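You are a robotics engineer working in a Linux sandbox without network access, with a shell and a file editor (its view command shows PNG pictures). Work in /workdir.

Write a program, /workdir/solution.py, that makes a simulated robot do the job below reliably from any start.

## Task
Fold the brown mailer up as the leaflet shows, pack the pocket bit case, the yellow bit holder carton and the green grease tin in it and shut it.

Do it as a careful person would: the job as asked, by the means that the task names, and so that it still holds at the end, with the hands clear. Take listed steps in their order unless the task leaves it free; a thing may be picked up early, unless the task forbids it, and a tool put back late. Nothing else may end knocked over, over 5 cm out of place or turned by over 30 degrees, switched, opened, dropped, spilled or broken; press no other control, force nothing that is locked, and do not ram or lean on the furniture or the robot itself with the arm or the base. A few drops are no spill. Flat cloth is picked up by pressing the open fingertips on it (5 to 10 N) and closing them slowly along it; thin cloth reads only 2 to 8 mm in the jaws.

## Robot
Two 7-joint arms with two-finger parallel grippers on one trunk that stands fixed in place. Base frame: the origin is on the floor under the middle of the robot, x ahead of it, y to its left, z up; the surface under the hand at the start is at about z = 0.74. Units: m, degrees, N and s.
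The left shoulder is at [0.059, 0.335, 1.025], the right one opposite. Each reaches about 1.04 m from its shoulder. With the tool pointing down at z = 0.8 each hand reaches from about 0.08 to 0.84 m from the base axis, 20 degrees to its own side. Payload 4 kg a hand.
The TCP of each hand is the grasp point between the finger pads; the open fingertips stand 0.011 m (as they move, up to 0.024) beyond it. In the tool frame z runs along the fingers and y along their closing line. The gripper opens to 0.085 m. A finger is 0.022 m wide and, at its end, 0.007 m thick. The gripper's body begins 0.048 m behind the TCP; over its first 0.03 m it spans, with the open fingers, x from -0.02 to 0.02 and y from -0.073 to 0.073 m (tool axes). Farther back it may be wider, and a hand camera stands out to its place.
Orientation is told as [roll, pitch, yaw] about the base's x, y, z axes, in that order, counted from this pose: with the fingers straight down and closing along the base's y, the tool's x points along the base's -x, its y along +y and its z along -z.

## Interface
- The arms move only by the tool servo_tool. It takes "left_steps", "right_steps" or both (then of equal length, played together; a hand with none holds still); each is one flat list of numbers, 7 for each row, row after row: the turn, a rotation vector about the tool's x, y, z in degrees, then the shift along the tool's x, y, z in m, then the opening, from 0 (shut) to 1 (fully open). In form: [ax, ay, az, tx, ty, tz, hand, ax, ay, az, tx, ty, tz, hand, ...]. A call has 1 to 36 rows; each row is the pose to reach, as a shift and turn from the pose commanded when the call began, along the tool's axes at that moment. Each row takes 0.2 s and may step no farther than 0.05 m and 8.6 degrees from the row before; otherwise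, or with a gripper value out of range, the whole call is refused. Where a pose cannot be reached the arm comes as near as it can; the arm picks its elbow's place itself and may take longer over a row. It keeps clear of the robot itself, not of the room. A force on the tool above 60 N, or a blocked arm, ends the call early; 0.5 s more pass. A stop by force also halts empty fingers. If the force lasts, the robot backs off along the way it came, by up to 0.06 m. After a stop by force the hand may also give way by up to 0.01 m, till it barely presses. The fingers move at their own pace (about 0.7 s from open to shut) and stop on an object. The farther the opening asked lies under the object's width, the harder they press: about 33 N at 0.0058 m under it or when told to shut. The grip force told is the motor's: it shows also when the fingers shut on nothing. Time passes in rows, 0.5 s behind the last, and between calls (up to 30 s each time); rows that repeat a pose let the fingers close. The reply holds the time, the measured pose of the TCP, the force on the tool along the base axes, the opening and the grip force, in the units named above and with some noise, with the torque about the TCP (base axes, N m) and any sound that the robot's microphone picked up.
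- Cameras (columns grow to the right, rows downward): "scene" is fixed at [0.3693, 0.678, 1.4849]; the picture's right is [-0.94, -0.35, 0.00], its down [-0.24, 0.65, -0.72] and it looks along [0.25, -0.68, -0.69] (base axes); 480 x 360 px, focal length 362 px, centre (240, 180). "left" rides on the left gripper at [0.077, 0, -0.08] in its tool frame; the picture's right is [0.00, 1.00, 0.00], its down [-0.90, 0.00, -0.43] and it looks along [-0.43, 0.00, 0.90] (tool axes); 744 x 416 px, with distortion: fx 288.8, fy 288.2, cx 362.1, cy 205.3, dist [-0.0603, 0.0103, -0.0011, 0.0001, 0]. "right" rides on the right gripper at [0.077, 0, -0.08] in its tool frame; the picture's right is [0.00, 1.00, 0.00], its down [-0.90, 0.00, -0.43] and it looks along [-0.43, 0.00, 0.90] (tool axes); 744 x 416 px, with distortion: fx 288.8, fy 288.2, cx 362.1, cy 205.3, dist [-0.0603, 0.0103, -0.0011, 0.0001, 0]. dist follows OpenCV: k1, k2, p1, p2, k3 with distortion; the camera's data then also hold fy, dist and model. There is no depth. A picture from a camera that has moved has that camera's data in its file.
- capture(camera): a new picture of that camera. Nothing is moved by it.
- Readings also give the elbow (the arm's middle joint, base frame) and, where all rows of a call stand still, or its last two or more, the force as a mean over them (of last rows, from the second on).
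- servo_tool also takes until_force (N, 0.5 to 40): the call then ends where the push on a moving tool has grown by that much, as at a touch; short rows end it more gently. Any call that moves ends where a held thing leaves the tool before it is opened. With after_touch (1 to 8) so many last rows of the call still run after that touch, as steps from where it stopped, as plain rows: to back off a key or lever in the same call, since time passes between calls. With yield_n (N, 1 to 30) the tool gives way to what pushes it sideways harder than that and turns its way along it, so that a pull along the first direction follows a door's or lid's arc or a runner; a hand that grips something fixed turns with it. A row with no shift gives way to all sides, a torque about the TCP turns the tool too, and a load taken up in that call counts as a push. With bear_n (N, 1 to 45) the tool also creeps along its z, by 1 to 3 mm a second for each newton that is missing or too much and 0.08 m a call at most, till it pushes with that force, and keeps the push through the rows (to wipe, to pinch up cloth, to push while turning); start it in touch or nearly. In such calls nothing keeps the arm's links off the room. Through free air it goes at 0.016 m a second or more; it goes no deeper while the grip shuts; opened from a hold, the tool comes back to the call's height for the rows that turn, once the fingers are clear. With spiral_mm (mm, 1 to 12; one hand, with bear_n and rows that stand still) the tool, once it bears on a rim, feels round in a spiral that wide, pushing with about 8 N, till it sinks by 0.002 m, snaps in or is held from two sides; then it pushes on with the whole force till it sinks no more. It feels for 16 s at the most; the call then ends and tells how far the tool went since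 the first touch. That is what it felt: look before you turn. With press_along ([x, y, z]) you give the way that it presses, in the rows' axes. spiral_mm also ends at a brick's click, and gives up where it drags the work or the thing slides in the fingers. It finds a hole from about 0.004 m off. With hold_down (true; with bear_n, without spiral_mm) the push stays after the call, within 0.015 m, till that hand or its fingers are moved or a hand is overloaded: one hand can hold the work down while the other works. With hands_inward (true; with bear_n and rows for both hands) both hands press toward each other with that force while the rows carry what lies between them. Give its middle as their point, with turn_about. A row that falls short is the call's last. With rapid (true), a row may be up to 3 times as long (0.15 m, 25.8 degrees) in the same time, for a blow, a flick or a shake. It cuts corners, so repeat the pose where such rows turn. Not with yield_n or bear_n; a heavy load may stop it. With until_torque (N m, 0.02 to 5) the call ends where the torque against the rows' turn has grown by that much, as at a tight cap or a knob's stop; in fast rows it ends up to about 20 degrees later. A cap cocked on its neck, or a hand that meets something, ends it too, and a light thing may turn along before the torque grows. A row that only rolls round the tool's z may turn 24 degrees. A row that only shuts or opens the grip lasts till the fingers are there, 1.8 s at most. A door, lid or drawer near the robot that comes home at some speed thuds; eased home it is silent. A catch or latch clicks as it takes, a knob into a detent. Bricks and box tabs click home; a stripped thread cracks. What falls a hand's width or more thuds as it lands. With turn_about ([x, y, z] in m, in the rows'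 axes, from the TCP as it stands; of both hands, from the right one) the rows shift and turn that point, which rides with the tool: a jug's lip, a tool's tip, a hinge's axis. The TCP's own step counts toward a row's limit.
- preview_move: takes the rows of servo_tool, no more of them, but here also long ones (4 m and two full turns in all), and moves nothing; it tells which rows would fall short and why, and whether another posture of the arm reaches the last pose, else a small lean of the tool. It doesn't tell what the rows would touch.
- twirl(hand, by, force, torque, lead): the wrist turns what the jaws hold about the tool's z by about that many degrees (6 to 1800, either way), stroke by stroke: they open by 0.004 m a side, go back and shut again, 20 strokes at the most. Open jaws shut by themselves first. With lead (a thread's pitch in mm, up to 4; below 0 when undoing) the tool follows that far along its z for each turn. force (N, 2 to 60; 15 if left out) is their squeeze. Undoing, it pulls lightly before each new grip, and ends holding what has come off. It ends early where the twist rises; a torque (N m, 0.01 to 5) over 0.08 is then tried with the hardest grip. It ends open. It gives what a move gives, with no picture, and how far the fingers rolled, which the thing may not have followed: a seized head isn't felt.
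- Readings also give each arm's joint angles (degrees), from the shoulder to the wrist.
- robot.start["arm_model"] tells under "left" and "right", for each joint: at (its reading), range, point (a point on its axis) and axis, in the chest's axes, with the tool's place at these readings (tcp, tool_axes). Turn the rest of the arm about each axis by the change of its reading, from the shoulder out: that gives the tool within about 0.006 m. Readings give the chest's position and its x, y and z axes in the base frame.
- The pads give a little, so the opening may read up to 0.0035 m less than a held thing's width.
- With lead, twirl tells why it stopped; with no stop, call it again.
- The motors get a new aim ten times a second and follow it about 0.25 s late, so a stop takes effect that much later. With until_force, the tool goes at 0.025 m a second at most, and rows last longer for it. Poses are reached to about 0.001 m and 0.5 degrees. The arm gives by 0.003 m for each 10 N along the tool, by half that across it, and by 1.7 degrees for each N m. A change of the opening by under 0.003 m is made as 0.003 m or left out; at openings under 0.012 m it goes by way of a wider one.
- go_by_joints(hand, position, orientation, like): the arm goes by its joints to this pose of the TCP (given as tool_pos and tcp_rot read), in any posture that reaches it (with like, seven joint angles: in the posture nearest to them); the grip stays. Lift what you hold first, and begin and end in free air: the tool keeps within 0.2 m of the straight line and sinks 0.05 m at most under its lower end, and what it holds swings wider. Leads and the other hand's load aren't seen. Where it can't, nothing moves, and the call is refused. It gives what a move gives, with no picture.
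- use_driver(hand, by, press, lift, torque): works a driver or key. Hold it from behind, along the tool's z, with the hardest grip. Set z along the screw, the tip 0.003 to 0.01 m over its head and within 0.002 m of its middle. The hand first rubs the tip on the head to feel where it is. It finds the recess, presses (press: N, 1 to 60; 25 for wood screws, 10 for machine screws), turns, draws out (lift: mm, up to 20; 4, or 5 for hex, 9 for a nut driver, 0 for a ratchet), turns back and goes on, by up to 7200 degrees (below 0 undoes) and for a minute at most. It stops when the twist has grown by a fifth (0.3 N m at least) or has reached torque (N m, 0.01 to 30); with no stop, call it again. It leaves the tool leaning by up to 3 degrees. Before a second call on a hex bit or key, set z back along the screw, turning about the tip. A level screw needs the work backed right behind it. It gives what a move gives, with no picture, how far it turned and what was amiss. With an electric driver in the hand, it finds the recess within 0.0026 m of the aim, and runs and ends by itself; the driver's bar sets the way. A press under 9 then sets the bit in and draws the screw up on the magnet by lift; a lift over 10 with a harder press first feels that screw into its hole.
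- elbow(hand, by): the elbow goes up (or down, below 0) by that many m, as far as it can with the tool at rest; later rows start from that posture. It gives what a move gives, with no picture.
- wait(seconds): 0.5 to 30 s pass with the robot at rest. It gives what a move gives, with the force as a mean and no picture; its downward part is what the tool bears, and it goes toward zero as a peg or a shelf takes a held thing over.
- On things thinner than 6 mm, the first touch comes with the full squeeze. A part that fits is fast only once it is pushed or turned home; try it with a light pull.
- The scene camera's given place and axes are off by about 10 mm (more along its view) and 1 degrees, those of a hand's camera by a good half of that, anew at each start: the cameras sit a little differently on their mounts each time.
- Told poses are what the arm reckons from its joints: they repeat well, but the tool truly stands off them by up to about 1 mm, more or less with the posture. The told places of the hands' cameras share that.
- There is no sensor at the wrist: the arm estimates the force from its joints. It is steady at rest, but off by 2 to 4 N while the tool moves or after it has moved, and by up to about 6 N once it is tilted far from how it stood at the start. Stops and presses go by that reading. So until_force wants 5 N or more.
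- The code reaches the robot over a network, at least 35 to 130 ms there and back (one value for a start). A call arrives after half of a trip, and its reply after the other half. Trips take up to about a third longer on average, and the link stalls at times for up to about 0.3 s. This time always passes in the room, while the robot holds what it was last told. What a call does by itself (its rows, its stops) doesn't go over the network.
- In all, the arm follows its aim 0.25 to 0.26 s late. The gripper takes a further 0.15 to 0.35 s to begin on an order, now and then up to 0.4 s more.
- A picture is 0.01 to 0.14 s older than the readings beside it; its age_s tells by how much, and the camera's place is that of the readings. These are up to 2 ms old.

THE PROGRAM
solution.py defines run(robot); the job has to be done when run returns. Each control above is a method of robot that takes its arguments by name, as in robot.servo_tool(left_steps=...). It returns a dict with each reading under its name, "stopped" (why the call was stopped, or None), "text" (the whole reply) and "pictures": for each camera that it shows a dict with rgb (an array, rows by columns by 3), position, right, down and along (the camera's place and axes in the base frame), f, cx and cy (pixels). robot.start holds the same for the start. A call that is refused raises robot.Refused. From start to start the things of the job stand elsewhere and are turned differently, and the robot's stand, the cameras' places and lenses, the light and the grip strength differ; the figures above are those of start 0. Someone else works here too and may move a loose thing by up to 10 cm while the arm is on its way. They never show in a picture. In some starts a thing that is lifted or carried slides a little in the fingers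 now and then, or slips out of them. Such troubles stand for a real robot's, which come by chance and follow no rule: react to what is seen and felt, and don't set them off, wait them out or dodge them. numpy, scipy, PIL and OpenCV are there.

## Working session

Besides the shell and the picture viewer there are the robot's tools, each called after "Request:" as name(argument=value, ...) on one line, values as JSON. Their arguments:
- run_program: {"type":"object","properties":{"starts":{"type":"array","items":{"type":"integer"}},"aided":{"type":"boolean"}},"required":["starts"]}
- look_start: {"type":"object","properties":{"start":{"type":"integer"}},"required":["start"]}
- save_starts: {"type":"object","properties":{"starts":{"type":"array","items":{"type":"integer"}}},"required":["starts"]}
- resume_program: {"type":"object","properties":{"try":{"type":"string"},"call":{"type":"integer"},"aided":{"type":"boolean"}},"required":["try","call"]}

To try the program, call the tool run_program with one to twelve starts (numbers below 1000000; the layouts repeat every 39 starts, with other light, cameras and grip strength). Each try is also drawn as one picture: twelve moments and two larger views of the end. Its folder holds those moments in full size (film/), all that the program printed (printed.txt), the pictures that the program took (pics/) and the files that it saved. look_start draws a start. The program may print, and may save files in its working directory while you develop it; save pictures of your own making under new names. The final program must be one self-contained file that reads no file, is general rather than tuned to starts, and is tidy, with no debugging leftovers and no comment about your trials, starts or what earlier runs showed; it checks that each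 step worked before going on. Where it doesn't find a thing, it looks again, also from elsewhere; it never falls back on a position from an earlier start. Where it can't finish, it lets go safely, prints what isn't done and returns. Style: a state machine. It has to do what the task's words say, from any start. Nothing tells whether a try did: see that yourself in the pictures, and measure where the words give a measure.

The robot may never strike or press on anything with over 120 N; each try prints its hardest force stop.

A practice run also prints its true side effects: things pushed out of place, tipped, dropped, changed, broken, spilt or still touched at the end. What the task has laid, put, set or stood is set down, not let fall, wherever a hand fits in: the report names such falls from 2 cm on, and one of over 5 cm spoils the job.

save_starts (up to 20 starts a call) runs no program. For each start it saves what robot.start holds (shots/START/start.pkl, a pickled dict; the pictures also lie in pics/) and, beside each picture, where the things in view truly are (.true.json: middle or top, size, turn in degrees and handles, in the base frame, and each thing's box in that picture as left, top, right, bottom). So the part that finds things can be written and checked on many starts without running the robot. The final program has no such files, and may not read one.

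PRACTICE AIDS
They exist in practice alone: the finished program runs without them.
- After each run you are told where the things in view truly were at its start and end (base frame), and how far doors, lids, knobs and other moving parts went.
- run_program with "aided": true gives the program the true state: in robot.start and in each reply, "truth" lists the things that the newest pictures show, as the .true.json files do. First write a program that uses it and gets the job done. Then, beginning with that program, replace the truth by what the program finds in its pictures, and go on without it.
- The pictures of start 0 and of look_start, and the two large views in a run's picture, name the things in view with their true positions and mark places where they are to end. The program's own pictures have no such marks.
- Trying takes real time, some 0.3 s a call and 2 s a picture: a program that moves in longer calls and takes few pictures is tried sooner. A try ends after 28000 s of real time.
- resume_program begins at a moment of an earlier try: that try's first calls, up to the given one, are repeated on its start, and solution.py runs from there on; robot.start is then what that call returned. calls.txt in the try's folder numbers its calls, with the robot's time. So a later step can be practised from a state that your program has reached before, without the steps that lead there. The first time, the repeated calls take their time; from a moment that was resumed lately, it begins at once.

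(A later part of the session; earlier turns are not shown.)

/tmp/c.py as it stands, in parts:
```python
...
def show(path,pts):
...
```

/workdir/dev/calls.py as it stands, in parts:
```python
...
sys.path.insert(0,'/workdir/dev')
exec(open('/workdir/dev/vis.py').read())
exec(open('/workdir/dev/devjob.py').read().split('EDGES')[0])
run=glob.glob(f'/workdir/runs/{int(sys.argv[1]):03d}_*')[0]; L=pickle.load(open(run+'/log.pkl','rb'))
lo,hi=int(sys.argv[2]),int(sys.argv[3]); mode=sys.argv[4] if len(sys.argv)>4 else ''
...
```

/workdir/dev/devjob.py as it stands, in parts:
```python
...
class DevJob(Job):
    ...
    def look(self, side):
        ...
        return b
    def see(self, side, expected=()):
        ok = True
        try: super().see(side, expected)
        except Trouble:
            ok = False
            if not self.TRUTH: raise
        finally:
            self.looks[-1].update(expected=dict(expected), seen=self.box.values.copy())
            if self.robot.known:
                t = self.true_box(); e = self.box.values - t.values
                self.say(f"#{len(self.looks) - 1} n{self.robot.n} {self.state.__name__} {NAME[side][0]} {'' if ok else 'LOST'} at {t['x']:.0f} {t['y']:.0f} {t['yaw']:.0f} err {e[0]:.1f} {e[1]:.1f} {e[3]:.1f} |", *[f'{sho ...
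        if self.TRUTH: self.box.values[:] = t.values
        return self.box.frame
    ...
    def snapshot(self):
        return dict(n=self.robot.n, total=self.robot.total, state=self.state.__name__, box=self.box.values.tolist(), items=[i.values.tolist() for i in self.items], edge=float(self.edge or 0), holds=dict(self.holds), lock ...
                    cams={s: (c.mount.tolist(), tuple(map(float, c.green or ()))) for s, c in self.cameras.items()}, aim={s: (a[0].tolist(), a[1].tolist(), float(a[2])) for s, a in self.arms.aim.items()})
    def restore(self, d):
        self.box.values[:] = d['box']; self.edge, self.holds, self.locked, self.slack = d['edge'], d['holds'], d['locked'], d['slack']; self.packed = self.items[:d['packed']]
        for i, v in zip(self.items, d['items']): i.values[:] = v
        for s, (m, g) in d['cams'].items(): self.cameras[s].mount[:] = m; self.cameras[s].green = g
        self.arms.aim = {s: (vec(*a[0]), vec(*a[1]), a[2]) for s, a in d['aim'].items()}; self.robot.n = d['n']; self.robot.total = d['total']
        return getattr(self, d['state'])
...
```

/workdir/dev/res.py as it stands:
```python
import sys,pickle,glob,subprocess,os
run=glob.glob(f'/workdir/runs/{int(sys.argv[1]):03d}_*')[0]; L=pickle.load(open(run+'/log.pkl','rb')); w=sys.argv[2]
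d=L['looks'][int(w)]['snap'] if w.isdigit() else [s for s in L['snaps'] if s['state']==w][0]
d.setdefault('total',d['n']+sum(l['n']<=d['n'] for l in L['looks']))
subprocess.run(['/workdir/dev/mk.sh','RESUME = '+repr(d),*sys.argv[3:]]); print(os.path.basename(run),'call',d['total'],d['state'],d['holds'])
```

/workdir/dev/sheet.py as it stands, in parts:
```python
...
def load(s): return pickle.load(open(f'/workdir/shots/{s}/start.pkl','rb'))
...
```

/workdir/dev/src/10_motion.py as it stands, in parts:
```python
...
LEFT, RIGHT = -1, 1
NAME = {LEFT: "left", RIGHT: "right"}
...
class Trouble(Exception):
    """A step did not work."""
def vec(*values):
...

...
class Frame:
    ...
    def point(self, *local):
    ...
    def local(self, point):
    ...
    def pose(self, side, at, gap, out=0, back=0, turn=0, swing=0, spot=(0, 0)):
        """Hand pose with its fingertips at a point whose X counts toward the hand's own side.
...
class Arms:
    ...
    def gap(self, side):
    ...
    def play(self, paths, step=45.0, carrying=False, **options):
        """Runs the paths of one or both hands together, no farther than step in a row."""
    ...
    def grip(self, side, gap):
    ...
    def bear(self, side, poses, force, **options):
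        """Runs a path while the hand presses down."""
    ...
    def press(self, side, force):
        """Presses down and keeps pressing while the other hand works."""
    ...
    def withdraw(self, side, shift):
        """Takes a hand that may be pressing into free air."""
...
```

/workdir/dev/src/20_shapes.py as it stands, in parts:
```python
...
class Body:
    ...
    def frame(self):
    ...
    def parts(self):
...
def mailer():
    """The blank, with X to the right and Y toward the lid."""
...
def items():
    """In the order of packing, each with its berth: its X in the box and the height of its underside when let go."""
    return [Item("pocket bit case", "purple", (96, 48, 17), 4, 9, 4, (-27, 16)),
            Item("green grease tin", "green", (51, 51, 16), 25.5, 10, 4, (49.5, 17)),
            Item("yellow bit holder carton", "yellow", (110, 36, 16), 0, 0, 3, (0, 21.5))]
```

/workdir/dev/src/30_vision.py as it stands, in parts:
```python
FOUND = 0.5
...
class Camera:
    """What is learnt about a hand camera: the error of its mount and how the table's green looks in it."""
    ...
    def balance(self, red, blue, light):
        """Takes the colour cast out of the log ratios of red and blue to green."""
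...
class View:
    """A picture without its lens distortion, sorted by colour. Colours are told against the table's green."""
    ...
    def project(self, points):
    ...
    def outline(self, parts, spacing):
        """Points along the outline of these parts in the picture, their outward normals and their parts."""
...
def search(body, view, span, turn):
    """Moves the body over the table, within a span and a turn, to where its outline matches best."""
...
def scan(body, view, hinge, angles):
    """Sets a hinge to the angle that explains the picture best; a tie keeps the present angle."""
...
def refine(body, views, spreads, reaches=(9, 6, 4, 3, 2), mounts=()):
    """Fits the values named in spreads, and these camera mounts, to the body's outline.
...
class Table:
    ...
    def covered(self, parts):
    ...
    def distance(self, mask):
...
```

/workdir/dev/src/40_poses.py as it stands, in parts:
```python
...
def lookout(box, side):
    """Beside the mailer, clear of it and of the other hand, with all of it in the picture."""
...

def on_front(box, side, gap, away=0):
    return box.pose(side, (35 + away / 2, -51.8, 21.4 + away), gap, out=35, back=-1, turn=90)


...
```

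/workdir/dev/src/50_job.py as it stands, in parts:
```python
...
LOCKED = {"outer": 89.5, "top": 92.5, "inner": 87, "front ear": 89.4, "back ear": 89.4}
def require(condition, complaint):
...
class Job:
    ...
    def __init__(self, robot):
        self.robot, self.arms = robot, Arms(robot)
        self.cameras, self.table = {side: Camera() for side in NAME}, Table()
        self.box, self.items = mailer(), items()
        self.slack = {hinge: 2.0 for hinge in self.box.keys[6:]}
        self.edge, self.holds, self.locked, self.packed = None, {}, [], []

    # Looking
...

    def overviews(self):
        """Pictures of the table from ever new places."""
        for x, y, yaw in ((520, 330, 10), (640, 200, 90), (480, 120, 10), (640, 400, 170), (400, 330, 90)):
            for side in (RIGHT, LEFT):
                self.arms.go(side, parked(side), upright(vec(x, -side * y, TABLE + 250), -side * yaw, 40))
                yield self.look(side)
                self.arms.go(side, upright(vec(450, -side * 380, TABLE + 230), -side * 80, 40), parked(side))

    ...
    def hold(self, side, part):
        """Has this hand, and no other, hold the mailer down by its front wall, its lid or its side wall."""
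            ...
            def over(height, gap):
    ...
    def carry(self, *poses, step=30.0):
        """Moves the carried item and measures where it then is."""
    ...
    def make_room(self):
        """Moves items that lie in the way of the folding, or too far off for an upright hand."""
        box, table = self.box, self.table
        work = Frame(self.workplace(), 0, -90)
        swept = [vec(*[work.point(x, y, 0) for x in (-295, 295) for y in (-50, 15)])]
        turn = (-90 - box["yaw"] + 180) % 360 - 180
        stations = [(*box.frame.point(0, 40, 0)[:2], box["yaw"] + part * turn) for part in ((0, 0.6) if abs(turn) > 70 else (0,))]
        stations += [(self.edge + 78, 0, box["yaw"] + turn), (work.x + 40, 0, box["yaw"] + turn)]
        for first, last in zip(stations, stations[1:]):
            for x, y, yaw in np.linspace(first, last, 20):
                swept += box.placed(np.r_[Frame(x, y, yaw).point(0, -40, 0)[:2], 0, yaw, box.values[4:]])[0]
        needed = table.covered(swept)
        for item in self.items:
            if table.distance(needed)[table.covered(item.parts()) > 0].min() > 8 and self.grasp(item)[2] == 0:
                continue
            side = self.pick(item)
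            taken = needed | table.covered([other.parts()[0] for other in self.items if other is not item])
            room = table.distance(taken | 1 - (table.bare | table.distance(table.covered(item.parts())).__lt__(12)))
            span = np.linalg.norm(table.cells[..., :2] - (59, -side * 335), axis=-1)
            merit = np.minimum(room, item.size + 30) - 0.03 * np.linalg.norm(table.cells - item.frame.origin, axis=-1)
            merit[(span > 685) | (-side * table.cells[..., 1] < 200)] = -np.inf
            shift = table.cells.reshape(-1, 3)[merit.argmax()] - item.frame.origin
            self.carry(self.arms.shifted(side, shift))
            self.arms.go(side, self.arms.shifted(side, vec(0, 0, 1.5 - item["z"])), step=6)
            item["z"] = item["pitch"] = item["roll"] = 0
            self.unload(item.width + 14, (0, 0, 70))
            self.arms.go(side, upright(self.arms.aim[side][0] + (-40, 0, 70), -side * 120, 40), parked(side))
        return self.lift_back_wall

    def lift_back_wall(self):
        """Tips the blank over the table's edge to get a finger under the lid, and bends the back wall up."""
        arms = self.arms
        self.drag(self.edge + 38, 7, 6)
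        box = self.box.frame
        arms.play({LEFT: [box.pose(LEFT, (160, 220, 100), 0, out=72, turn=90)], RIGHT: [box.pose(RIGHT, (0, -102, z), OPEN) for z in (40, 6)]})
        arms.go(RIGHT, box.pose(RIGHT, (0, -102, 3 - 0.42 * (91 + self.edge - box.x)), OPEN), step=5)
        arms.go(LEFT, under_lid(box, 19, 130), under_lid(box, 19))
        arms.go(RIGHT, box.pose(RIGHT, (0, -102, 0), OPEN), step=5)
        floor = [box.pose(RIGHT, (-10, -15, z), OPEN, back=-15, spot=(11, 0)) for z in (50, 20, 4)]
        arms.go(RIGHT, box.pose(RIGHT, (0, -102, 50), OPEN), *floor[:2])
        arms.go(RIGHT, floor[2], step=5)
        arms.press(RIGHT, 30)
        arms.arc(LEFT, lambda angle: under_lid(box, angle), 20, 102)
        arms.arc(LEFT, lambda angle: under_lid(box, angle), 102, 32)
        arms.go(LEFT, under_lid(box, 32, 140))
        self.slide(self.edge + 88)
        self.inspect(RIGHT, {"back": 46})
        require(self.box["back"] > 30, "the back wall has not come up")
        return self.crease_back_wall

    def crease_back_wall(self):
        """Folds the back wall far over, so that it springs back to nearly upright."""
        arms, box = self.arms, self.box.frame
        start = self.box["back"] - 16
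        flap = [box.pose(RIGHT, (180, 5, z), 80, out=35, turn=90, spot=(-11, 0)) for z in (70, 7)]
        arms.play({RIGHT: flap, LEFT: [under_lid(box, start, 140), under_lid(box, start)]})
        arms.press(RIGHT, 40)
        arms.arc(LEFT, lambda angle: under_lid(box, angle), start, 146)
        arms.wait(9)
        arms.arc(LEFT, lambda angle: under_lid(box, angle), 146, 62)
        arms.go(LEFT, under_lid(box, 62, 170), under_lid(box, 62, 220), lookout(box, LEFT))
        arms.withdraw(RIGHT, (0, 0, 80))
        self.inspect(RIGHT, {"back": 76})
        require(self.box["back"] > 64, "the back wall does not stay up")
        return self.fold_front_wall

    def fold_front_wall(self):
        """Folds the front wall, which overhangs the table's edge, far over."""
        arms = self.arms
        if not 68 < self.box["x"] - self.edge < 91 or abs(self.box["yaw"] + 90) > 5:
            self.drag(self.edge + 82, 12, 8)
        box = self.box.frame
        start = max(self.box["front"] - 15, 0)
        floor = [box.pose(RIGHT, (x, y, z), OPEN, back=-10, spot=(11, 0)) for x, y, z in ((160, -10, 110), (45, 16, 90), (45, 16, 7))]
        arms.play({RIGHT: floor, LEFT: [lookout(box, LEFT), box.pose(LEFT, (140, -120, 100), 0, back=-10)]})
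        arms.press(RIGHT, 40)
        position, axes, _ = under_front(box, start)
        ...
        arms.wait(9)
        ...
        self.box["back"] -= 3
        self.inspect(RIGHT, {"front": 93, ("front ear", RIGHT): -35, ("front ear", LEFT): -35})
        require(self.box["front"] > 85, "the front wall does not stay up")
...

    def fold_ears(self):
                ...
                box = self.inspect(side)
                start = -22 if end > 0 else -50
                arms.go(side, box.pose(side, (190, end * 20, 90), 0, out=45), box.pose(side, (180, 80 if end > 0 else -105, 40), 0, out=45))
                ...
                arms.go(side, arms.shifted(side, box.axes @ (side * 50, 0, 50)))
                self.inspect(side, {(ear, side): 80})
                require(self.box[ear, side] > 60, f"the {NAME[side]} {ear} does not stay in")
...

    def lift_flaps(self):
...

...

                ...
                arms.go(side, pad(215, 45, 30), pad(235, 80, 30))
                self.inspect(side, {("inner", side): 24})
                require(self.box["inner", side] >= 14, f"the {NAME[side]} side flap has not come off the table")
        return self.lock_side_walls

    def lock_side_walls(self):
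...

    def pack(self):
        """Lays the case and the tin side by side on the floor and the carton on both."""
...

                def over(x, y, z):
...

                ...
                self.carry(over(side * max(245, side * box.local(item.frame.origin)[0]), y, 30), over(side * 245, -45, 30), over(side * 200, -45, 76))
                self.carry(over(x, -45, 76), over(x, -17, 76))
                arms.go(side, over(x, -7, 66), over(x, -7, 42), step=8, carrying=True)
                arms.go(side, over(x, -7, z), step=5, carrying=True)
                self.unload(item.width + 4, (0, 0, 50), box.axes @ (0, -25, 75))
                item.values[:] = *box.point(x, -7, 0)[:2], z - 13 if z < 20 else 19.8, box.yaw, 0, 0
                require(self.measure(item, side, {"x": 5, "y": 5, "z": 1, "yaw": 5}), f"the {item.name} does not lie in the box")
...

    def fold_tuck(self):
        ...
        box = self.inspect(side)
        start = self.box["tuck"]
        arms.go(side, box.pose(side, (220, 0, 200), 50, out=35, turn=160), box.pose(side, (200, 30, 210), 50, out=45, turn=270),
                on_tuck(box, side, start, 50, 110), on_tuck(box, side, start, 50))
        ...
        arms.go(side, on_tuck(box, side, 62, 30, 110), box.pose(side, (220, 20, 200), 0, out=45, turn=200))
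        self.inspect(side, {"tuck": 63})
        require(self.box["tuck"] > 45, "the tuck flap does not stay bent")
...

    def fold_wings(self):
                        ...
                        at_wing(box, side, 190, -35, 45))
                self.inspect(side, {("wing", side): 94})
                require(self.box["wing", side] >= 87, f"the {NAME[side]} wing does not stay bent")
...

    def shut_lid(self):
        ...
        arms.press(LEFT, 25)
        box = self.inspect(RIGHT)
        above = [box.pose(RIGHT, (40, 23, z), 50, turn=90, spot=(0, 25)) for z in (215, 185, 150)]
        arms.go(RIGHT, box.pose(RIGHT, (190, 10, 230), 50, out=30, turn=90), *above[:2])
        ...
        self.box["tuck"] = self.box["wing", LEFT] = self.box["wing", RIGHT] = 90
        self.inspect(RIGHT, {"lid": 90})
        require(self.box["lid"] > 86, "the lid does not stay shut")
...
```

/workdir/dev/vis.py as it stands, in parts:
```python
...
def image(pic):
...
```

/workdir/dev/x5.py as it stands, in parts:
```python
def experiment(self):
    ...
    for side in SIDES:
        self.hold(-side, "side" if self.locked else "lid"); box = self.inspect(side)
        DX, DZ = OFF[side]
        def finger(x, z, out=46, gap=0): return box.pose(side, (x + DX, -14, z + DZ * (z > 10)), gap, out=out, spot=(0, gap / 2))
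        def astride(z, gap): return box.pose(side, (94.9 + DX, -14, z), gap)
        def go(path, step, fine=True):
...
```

```bash
cd /workdir
cp dev/src/50_job.py dev/old/50_job_037.py
python3 - <<'E'
s=open('dev/src/40_poses.py').read()
s=s.replace('''def on_front(''','''def beside_wall(box, side, x, z, out=46, gap=0):
    """The outer fingertip at a side wall, with the closing line across it."""
    return box.pose(side, (x, -14, z), gap, out=out, spot=(0, gap / 2))


def on_front(''')
open('dev/src/40_poses.py','w').write(s)

s=open('dev/src/50_job.py').read()
def rep(a,b,n=1):
    global s
    assert s.count(a)>=1,a
    s=s.replace(a,b) if n==0 else s.replace(a,b,n)
def between(a,b,new):
    global s
    i=s.index(a); j=s.index(b,i); s=s[:i]+new+s[j:]
rep('''        self.edge, self.holds, self.locked, self.packed = None, {}, [], []
''','''        self.unsure, self.holds, self.locked, self.packed = {}, {}, [], []
        self.edge = self.carried = None
''')
between('    def see(','    def overviews(','''    def see(self, side):
        """Measures the mailer from where the hand stands, and first of all the hinges that have been worked on."""
        view, box = self.look(side), self.box
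        for hinge, angle in self.unsure.items():
            box[hinge] = angle
        start = box.values.copy()
        for span, turn in ((14, 4), (126, 35)):
            box.values = start.copy()
            search(box, view, span, turn)
            for hinge in self.unsure:
                scan(box, view, hinge, range(-40, 131, 4))
            if refine(box, [view], {"x": 10, "y": 10, "yaw": 5, **self.slack, **dict.fromkeys(self.unsure, 10)}) > FOUND:
                self.unsure = {}
                return box.frame
        box.values = start
        raise Trouble("the mailer is not where it was, or not in the shape it should have")

    def inspect(self, side):
        self.arms.go(side, lookout(self.box.frame, side))
        return self.see(side)

''')
rep('''        box = self.box.frame
        arms.play({LEFT: [box.pose(LEFT, (160''','''        box, self.unsure = self.box.frame, {"back": 46}
        arms.play({LEFT: [box.pose(LEFT, (160''')
rep('self.inspect(RIGHT, {"back": 46})','self.inspect(RIGHT)')
rep('''start = self.box["back"] - 16
''','''start, self.unsure = self.box["back"] - 16, {"back": 76}
''')
rep('self.inspect(RIGHT, {"back": 76})','self.inspect(RIGHT)')
rep('''        start = max(self.box["front"] - 15, 0)
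''','''        start, self.unsure = max(self.box["front"] - 15, 0), {"front": 93, ("front ear", RIGHT): -35, ("front ear", LEFT): -35}
''')
rep('self.inspect(RIGHT, {"front": 93, ("front ear", RIGHT): -35, ("front ear", LEFT): -35})','self.inspect(RIGHT)')
rep('start = -22 if end > 0 else -50','start, self.unsure = -22 if end > 0 else -50, {(ear, side): 80}')
rep('self.inspect(side, {(ear, side): 80})','self.inspect(side)')
rep('''                box = self.inspect(side)

                def pad(''','''                box, self.unsure = self.inspect(side), {("inner", side): 24}

                def pad(''')
rep('self.inspect(side, {("inner", side): 24})','self.inspect(side)')
between('        return self.lock_side_walls\n','    def pack(','''        return self.crease_side_wall

    def crease_side_wall(self):
        """Stands a side flap up against the ears and bends it in right above the outer wall, to crease the wall's narrow top."""
        arms, side = self.arms, LEFT if self.locked else RIGHT
        self.hold(-side, "side" if self.locked else "lid")
        box, self.unsure = self.inspect(side), {("outer", side): 48, ("top", side): 50, ("inner", side): 28}

        def follow(step, *points):
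            arms.go(side, *[beside_wall(box, side, *point) for point in points], step=step)

        if self.box["outer", side] < 25:
            follow(45, (290, 90, 30), (240, 30), (235, 8), (205, 8))
            follow(12, (200, 22), (190, 50), (170, 77), (140, 97), (110, 104), (80, 102), (120, 100, 55), (160, 82, 60))
        follow(20, (185, 65, 60), (160, 40, 60))
        follow(10, (135, 50, 60), (120, 62, 60), (104, 69, 55), (98, 71, 50))
        follow(3, (92, 71, 42), (86, 67, 28), (81, 60, 8), (77, 51, -8), (77, 42, -20), (77, 42, -20))
        follow(12, (77, 52, -8), (82, 66, 10), (105, 76, 35), (135, 70, 45), (175, 70))
        self.inspect(side)
        require(self.box["outer", side] > 30 and self.box["top", side] + self.box["inner", side] > 50, f"the {NAME[side]} side flap does not stay bent")
        return self.lock_side_wall

    def lock_side_wall(self):
        """Rolls the inner wall over the ears, pinches it to the outer wall and pushes its tab down into the slot."""
        arms, side = self.arms, LEFT if self.locked else RIGHT
        self.hold(-side, "side" if self.locked else "lid")
        box, clicks = self.inspect(side), arms.clicks
        self.unsure = {(part, side): LOCKED[part] for part in ("outer", "top", "inner")}

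        def follow(step, *points):
            arms.go(side, *[beside_wall(box, side, *point) for point in points], step=step)

        def astride(z, gap):
            return box.pose(side, (94.9, -14, z), gap)

        follow(45, (200, 70, 55, 52), (175, 26, 62, 52))
        follow(6, (146, 22, 62, 52), (130, 32, 60, 46), (114, 41, 56, 44), (96, 44, 48, 48), (95, 42, 38, 62))
        follow(5, (95, 40, 23, 53), (95, 30, 10, 43), (96, 17, 0, 30))
        follow(2, (98, 16, 0, 23), (99.5, 19, 0, 17), (100.5, 24, 0, 12))
        arms.go(side, *[astride(25, 0)] * 6)
        for height in range(27, 39, 2):
            if arms.gap(side) > 10.5:
                arms.go(side, astride(height, 0), step=0.7)
        require(arms.gap(side) < 12, f"the {NAME[side]} inner wall does not come home")
        arms.bear(side, [arms.aim[side]] * 8, 40)
        arms.grip(side, 24)
        arms.withdraw(side, (0, 0, 70))
        arms.go(side, astride(75, 24), *[astride(75, 0)] * 4, astride(64, 0))
        arms.press(side, 22)
        if arms.clicks == clicks:
            arms.press(side, 42)
        arms.withdraw(side, (0, 0, 40))
        arms.go(side, box.pose(side, (130, -45, 120), 0, out=15))
        if arms.clicks > clicks:
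            fixed = {**{(part, side): angle for part, angle in LOCKED.items()}, "front": 89.3, "back": 89.3}
            for hinge, angle in fixed.items():
                self.box[hinge], self.slack[hinge] = angle, 0.3
            self.unsure = {("outer", side): LOCKED["outer"]}
        self.inspect(side)
        require(self.box["outer", side] > 84, f"the {NAME[side]} side wall has not locked")
        self.locked.append(side)
        return self.pack if len(self.locked) == 2 else self.crease_side_wall

''')
rep('''        start = self.box["tuck"]
''','''        start, self.unsure = self.box["tuck"], {"tuck": 63}
''')
rep('self.inspect(side, {"tuck": 63})','self.inspect(side)')
rep('''                box = self.inspect(side)
                arms.go(side, box.pose(side, (220, 60''','''                box, self.unsure = self.inspect(side), {("wing", side): 94}
                arms.go(side, box.pose(side, (220, 60''')
rep('self.inspect(side, {("wing", side): 94})','self.inspect(side)')
rep('''        box = self.inspect(RIGHT)
        above''','''        box, self.unsure = self.inspect(RIGHT), {"lid": 90}
        above''')
rep('self.inspect(RIGHT, {"lid": 90})','self.inspect(RIGHT)')
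rep('''            room = table.distance(taken | 1 - (table.bare | table.distance(table.covered(item.parts())).__lt__(12)))
''','''            free = table.bare | (table.distance(table.covered(item.parts())) < 12)
            room = table.distance(taken | (1 - free))
''')
rep('''                self.carry(over(x, -45, 76), over(x, -17, 76))
''','''                self.carry(over(x, -45, 76), over(x, -17, 76))
                x += np.clip(x - box.local(item.frame.origin)[0], -12, 12)
''')
rep('item.values[:] = *box.point(x, -7, 0)[:2]','item.values[:] = *box.point(item.berth[0], -7, 0)[:2]')
open('dev/src/50_job.py','w').write(s)

s=open('dev/src/20_shapes.py').read()
s=s.replace('(-27, 16)','(-29, 16)').replace('(49.5, 17)','(51, 17)')
open('dev/src/20_shapes.py','w').write(s)

s=open('dev/devjob.py').read()
s=s.replace('''    def see(self, side, expected=()):
        ok = True
        try: super().see(side, expected)''','''    def see(self, side):
        ok = True; expected = dict(self.unsure)
        try: super().see(side)''').replace("            if not self.TRUTH: raise\n","            if not self.TRUTH: raise\n            self.unsure = {}\n")
s=s.replace("packed=len(self.packed),","packed=len(self.packed), unsure=dict(self.unsure),").replace("self.packed = self.items[:d['packed']]","self.packed = self.items[:d['packed']]; self.unsure = d.get('unsure', {})")
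open('dev/devjob.py','w').write(s)
E
python3 dev/res.py 38 1 "RESUME['state'] = 'crease_side_wall'"
```

```text
1169 solution.py
038_start3 call 182 experiment {-1: 'lid'}
```

Request:
resume_program(try="038_start3", call=182, aided=true)

```text
start 3: the program ran to its end; ended at 568 s after 123 calls; force stops 0; side effects: none; picture: runs/049_start3/film.png
truly, at the start (base frame, m): brown mailer middle [0.6, 0.086, 0.741], turned -82.0 degrees; pocket bit case middle [0.603, 0.362, 0.748], turned -171.0 degrees; brown mailer inside top [0.604, 0.087, 0.743], turned -82.0 degrees; yellow bit holder carton middle [0.787, -0.091, 0.748], turned 10.0 degrees; green grease tin middle [0.511, -0.199, 0.748], turned -178.0 degrees; brown mailer right inner wall middle [0.625, -0.104, 0.741], turned to -0.0 degrees (shut 90.0, open 0.0); brown mailer right front ear middle [0.537, -0.041, 0.741], turned to -0.0 degrees (shut 90.0, open 0.0); brown mailer left inner wall middle [0.574, 0.276, 0.741], turned to -0.0 degrees (shut 90.0, open 0.0); brown mailer right wall top middle [0.621, -0.072, 0.741], turned to -0.0 degrees (shut 90.0, open 0.0); brown mailer left wall top middle [0.578, 0.244, 0.741], turned to -0.0 degrees (shut 90.0, open 0.0); brown mailer right outer wall middle [0.617, -0.04, 0.741], turned to -0.0 degrees (shut 90.0, open 0.0); brown mailer left outer wall middle [0.583, 0.212, 0.741], turned to -0.0 degrees (shut 90.0, open 0.0); brown mailer left front ear middle [0.506, 0.192, 0.741], turned to -0.0 degrees (shut 90.0, open 0.0); brown mailer left back ear middle [0.662, 0.213, 0.741], turned to 0.0 degrees (shut 90.0, open 0.0); brown mailer right back ear middle [0.694, -0.02, 0.741], turned to 0.0 degrees (shut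 90.0, open 0.0); brown mailer front wall middle [0.52, 0.075, 0.741], turned to 0.0 degrees (shut 90.0, open 0.0)
truly, at the end (base frame, m): brown mailer middle [0.544, -0.008, 0.741], turned -91.0 degrees; pocket bit case middle [0.537, 0.019, 0.751], turned -90.0 degrees; brown mailer inside top [0.548, -0.009, 0.743], turned -91.0 degrees; yellow bit holder carton middle [0.735, -0.223, 0.748], turned 11.0 degrees; green grease tin middle [0.536, -0.055, 0.759], turned -176.0 degrees; brown mailer right lid wing middle [0.596, -0.118, 0.85], turned to 0.0 degrees (shut 90.0, open 0.0); brown mailer right back ear middle [0.571, -0.104, 0.769], turned to 89.4 degrees (shut 90.0, open 0.0); brown mailer right wall top middle [0.541, -0.104, 0.799], turned to 93.2 degrees (shut 90.0, open 0.0); brown mailer right outer wall middle [0.541, -0.107, 0.771], turned to 89.5 degrees (shut 90.0, open 0.0); brown mailer right inner wall middle [0.542, -0.1, 0.771], turned to 86.1 degrees (shut 90.0, open 0.0); brown mailer lid middle [0.598, -0.01, 0.849], turned to -1.5 degrees (shut 90.0, open 0.0); blue screwdriver middle [0.72, -0.465, 0.753], turned 88.0 degrees; brown mailer back wall middle [0.595, -0.01, 0.771], turned to 89.2 degrees (shut 90.0, open 0.0); brown mailer tuck flap middle [0.6, -0.01, 0.925], turned to 1.2 degrees (shut 90.0, open 0.0); orange stubby screwdriver middle [0.579, -0.455, 0.753], turned 7.0 degrees; red screwdriver middle [0.725, -0.53, 0.753], turned 94.0 degrees
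truly, parts that move: brown mailer right inner wall turns from 90 (shut) to 0 (open) degrees: -0 at the start, -0 to 110.1 on the way, 86.1 at the end; brown mailer right front ear turns from 90 (shut) to 0 (open) degrees: -0 at the start, -0 to 90.1 on the way, 89.4 at the end; brown mailer left inner wall turns from 90 (shut) to 0 (open) degrees: -0 at the start, -0 to 110.5 on the way, 85.2 at the end; brown mailer right wall top turns from 90 (shut) to 0 (open) degrees: -0 at the start, -0 to 99 on the way, 93.2 at the end; brown mailer left wall top turns from 90 (shut) to 0 (open) degrees: -0 at the start, -0 to 98.4 on the way, 94.1 at the end; brown mailer right outer wall turns from 90 (shut) to 0 (open) degrees: -0 at the start, -0 to 90.4 on the way, 89.5 at the end; brown mailer left outer wall turns from 90 (shut) to 0 (open) degrees: -0 at the start, -0 to 90.4 on the way, 89.5 at the end; brown mailer left front ear turns from 90 (shut) to 0 (open) degrees: -0 at the start, -0 to 90.1 on the way, 89.4 at the end
FAIL pack n 240 Trouble('the yellow bit holder carton does not lie still') ['pack:992', 'pick:743']
cpu 3
```

```bash
cd /workdir; cat runs/049_start3/log.txt
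```

```text
== crease_side_wall n 145 t 357.2 edge 450.0
#0 n146 crease_side_wall r  at 545 -8 -91 err -0.4 -1.8 -0.4 |
#1 n153 crease_side_wall r  at 545 -10 -91 err -1.0 -0.6 -0.3 | rbe86-5 ro48-2 rt45+0 ri25+1
== lock_side_wall n 153 t 382.9 edge 450.0
#2 n154 lock_side_wall r  at 545 -10 -91 err -0.6 -0.4 -0.3 |
#3 n168 lock_side_wall r  at 543 -11 -91 err -0.7 -1.4 -0.3 | ro90-2
== crease_side_wall n 168 t 415.4 edge 450.0
#4 n172 crease_side_wall r  at 543 -11 -91 err -0.4 -1.4 -0.4 |
#5 n176 crease_side_wall l  at 544 -10 -91 err -0.9 -1.5 0.0 |
#6 n183 crease_side_wall l  at 544 -9 -91 err -1.2 -2.7 0.1 | lfe89-6 lbe89-8 lo49-2 lt42+1 li28-4
== lock_side_wall n 183 t 452.4 edge 450.0
#7 n184 lock_side_wall l  at 544 -9 -91 err -0.7 -2.6 0.1 |
#8 n200 lock_side_wall l  at 543 -9 -91 err -0.4 -1.2 0.3 | lo90-2
== pack n 200 t 487.2 edge 450.0
#9 n206 find purple at [603. 362.   8.] tilt 0 err [ 0.3 -1.1  0.5] -0.4 pitch 0.0 
#10 n209 measure True purple at [603. 362.  35.] tilt 0 err [ 0.2 -1.4 -2. ] 0.4 pitch 0.4 
#11 n210 pack r  at 543 -9 -91 err -0.2 -2.3 -0.4 |
#12 n211 measure True purple at [502. 189.  85.] tilt 0 err [-0.   1.1 -1.7] -0.0 pitch 0.0 
#13 n212 measure True purple at [527.  19.  85.] tilt 0 err [-0.5  0.8 -2.1] -0.2 pitch 0.5 
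#14 n216 measure True purple at [537.  19.  11.] tilt 0 err [-0.1  0.7 -0.8] 0.4 pitch -0.0 
#15 n218 pack l  at 544 -8 -91 err -1.2 -1.3 -0.2 |
#16 n221 find green at [ 613. -268.    8.] tilt 0 err [-2.  -0.4  0. ] 0.0 pitch -0.0 
#17 n224 measure True green at [ 611. -267.   34.] tilt 0 err [-1.8 -1.7 -0.8] 0.0 pitch -0.5 
#18 n225 pack l  at 544 -8 -91 err -1.0 -1.8 -0.3 |
#19 n226 measure True green at [ 495. -206.   85.] tilt 0 err [-0.7 -2.1 -1.1] 0.0 pitch -0.1 
#20 n227 measure True green at [526. -57.  85.] tilt 0 err [-1.5 -5.5 -4.4] 0.0 pitch -2.8 
#21 n231 measure False green at [536. -55.  19.] tilt 20 err [-1.1 -2.3 -7. ] 0.0 pitch 0.0 
#22 n233 pack r  at 544 -8 -91 err -0.9 -2.2 -0.5 |
#23 n236 find yellow at [ 735. -223.    8.] tilt 0 err [13.6  2.3  0. ] -0.5 pitch -0.0 
#24 n237 find yellow at [ 735. -223.    8.] tilt 0 err [-1.8 -0.6  0. ] -0.1 pitch -0.0 
#25 n238 find yellow at [ 735. -223.    8.] tilt 0 err [13.   2.2  0. ] -0.6 pitch -0.0 
#26 n239 find yellow at [ 735. -223.    8.] tilt 0 err [-1.6 -0.5  0. ] -0.1 pitch -0.0 
#27 n240 find yellow at [ 735. -223.    8.] tilt 0 err [12.6  2.2  0. ] -0.6 pitch -0.0 
```

```bash
cd /workdir; cat dev/vis.py; cat > dev/show.py <<'E'
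# usage: show.py RUN look [look ...]  -> /tmp/m.png with believed (next look's) outlines
import sys,pickle,glob
exec(open('/workdir/dev/vis.py').read())
run=glob.glob(f'/workdir/runs/{sys.argv[1] if "_" in sys.argv[1] else "%03d_*" % int(sys.argv[1])}')[0]; L=pickle.load(open(run+'/log.pkl','rb'))['looks']
ims=[]
for i in map(int,sys.argv[2:]):
    l=L[i]; n=L[min(i+1,len(L)-1)]
    cam=Camera(); cam.mount[:]=l['mount']; cam.green=l['green']
    pic=dict(l['pic'],rgb=cv2.imdecode(l['png'],1)[:,:,::-1]); v=View(pic,cam)
    K=vec((v.focal[0],0,v.centre[0]),(0,v.focal[1],v.centre[1]),(0,0,1)); im=cv2.undistort(np.ascontiguousarray(pic['rgb'][:,:,::-1]),K,vec(*pic['dist']))
    b=mailer(); b.values[:]=l.get('seen',l['box']); bodies=[b] if l['by']=='see' else []
    if l['by']!='see':
        for it,val in zip(items(),n['items']): it.values[:]=val; bodies.append(it)
    for b in bodies:
        p,_,_=v.outline(b.parts(),5)
        for q in v.project(p): cv2.circle(im,tuple(map(int,q+.5)),1,(0,0,255),-1)
    cv2.putText(im,str(i),(5,20),0,.7,(0,255,255),2); ims.append(im)
if len(ims)%2 and len(ims)>1: ims.append(0*ims[0])
cv2.imwrite('/tmp/m.png',ims[0] if len(ims)==1 else np.vstack([np.hstack(ims[k:k+2]) for k in range(0,len(ims),2)]))
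E
python3 dev/show.py 49 20 21 23 24
```

```text
import sys, json, glob, pickle, time
exec(''.join(open(f).read() for f in sorted(glob.glob('/workdir/dev/src/[1-3]*.py'))))
sys.path.insert(0, '/workdir/dev'); from cam import loadpic
np.set_printoptions(precision=2, suppress=True, linewidth=170)
def image(pic):
    K = vec((pic['f'], 0, pic['cx']), (0, pic['fy'], pic['cy']), (0, 0, 1))
    return cv2.undistort(np.ascontiguousarray(pic['rgb'][:, :, ::-1]), K, vec(*pic['dist']))
def draw(im, view, body, k=1):
    pts, nor, _ = view.outline(body.placed(body.values)[0], 3)
    if not len(pts): return im
    px = view.project(pts); off, sure = view.edges(body.paint, px, nor, 2)
    for p, o, s in zip(px, off, sure):
        c = (255, 0, 0) if np.isnan(s) else (0, 255, 0) if s > .5 and abs(o) < 1.8 else (0, 0, 255)
        cv2.circle(im, tuple(((p + .5) * k * 16 - 8).astype(int).tolist()), 10, c, -1, cv2.LINE_AA, 4)
    return im
def grid(ims, cols, out):
    while len(ims) % cols: ims.append(ims[0] * 0)
    cv2.imwrite(out, cv2.vconcat([cv2.hconcat(ims[i:i + cols]) for i in range(0, len(ims), cols)]))
```

View /tmp/m.png

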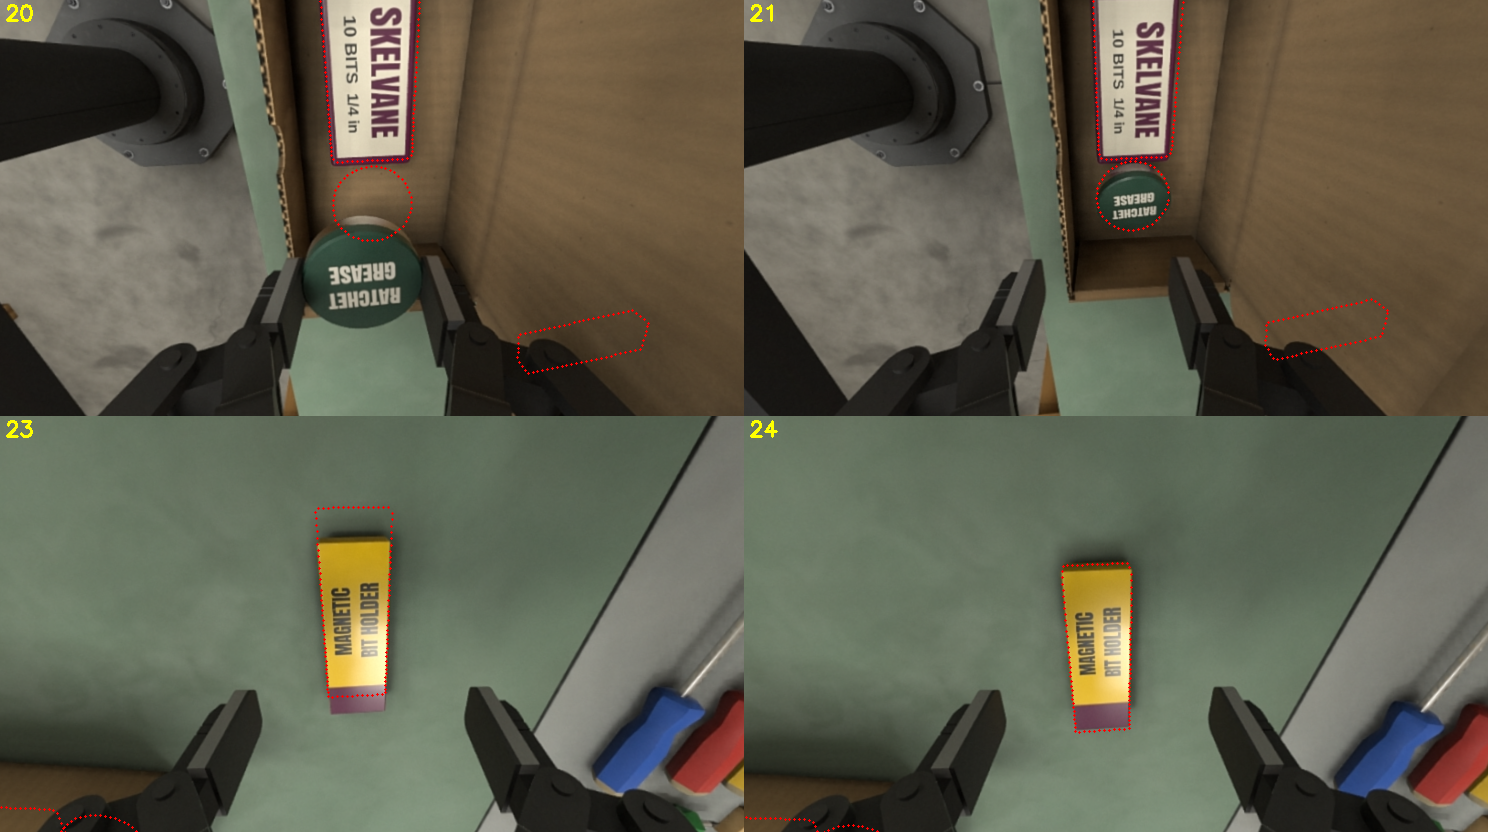

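```bash
cd /workdir; python3 - <<'E'
import json,glob
f=sorted(glob.glob('shots/3/pics/*scene.true.json'))[0]
d=json.load(open(f)); d=d.get('things',d) if isinstance(d,dict) else d
for t in d:
    if 'wall' not in t['name'] and 'ear' not in t['name'] and 'wing' not in t['name']: print(json.dumps(t)[:420])
E
```

```text
{"name": "brown mailer", "centre": [0.6, 0.086, 0.741], "size": [0.196, 0.103, 0.003], "yaw": -82.0, "tilt": 0, "foot_top_z": [0.74, 0.743], "box": [205, 168, 251, 213]}
{"name": "pocket bit case", "centre": [0.603, 0.362, 0.748], "size": [0.096, 0.048, 0.017], "yaw": -171.0, "tilt": 0, "foot_top_z": [0.74, 0.757], "box": [173, 236, 206, 257]}
{"name": "brown mailer inside", "top": [0.604, 0.087, 0.743], "size": [0.152, 0.076], "yaw": -82.0}
{"name": "yellow bit holder carton", "centre": [0.787, -0.091, 0.748], "size": [0.11, 0.036, 0.016], "yaw": 10.0, "tilt": 0, "foot_top_z": [0.74, 0.756], "box": [211, 138, 221, 149]}
{"name": "green grease tin", "centre": [0.511, -0.199, 0.748], "size": [0.051, 0.051, 0.016], "yaw": -178.0, "tilt": 0, "foot_top_z": [0.74, 0.756], "box": [276, 139, 289, 151]}
```

```bash
cd /workdir; cat dev/t1.py; python3 - <<'E'
import pickle
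exec(open('/workdir/dev/vis.py').read())
L=pickle.load(open('runs/049_start3/log.pkl','rb'))['looks']
for i,pts in ((23,[(357,283),(357,290),(375,285),(340,285),(357,310)]),(24,[(358,300),(380,300)])):
    l=L[i]; cam=Camera(); cam.green=l['green']; pic=dict(l['pic'],rgb=cv2.imdecode(l['png'],1)[:,:,::-1])
    rgb=image(pic)[:,:,::-1].astype(np.float32); logs=np.log(cv2.GaussianBlur(rgb,(0,0),.8)+4); light=np.exp(logs[...,1])
    r,b=cam.balance(logs[...,0]-logs[...,1],logs[...,2]-logs[...,1],light)
    print([(round(float(r[y,x]),2),round(float(b[y,x]),2),int(light[y,x])) for x,y in pts])
E
```

```text
exec(open('/workdir/dev/vis.py').read())
L = json.load(open('dev/layouts.json')); t0 = time.time(); ims=[]; Q={}
for i in range(39):
    l = L[str(i)]
    for it,c in zip(items(), ('left', 'right','right')):
        p = loadpic(f'shots/{i}/pics/000_{c}.png'); v = View(p, Camera())
        m = mailer(); m['x'],m['y'],m['yaw']=1000*l['m'][0],1000*l['m'][1],l['m'][2]; refine(m,[v],{'yaw':0.3},mounts=[v.mount])
        q = spot(it, v, 0 if it.round else 90, lambda p: 300 < p[0] < 1000 and abs(p[1]) < 500); t = l['items'][it.name]
        e=np.hypot(it['x']-1000*t[0], it['y']-1000*t[1]); Q.setdefault(it.paint,[]).append(f'{q:.2f}/{e:.0f}')
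        if (q<0.7 or e>6) and len(ims)<16:
            px=v.project(vec(1000*t[0],1000*t[1],750)).round().astype(int); im=cv2.resize(image(p),None,fx=2,fy=2,interpolation=cv2.INTER_CUBIC); draw(im,v,it,2)
            im=cv2.getRectSubPix(im,(260,220),(2.*px[0],2.*px[1])); cv2.putText(im,f'{i} {q:.2f} {e:.0f}',(3,15),0,.5,(0,255,255)); ims.append(im)
for k in Q: print(k,' '.join(Q[k]))
grid(ims,6,'view/p.png'); print(time.time() - t0)
[(0.25, 0.14, 99), (0.28, 0.16, 93), (0.2, 0.1, 118), (0.41, 0.23, 73), (-0.14, -0.14, 138)]
[(0.35, 0.21, 78), (0.27, 0.15, 94)]
```

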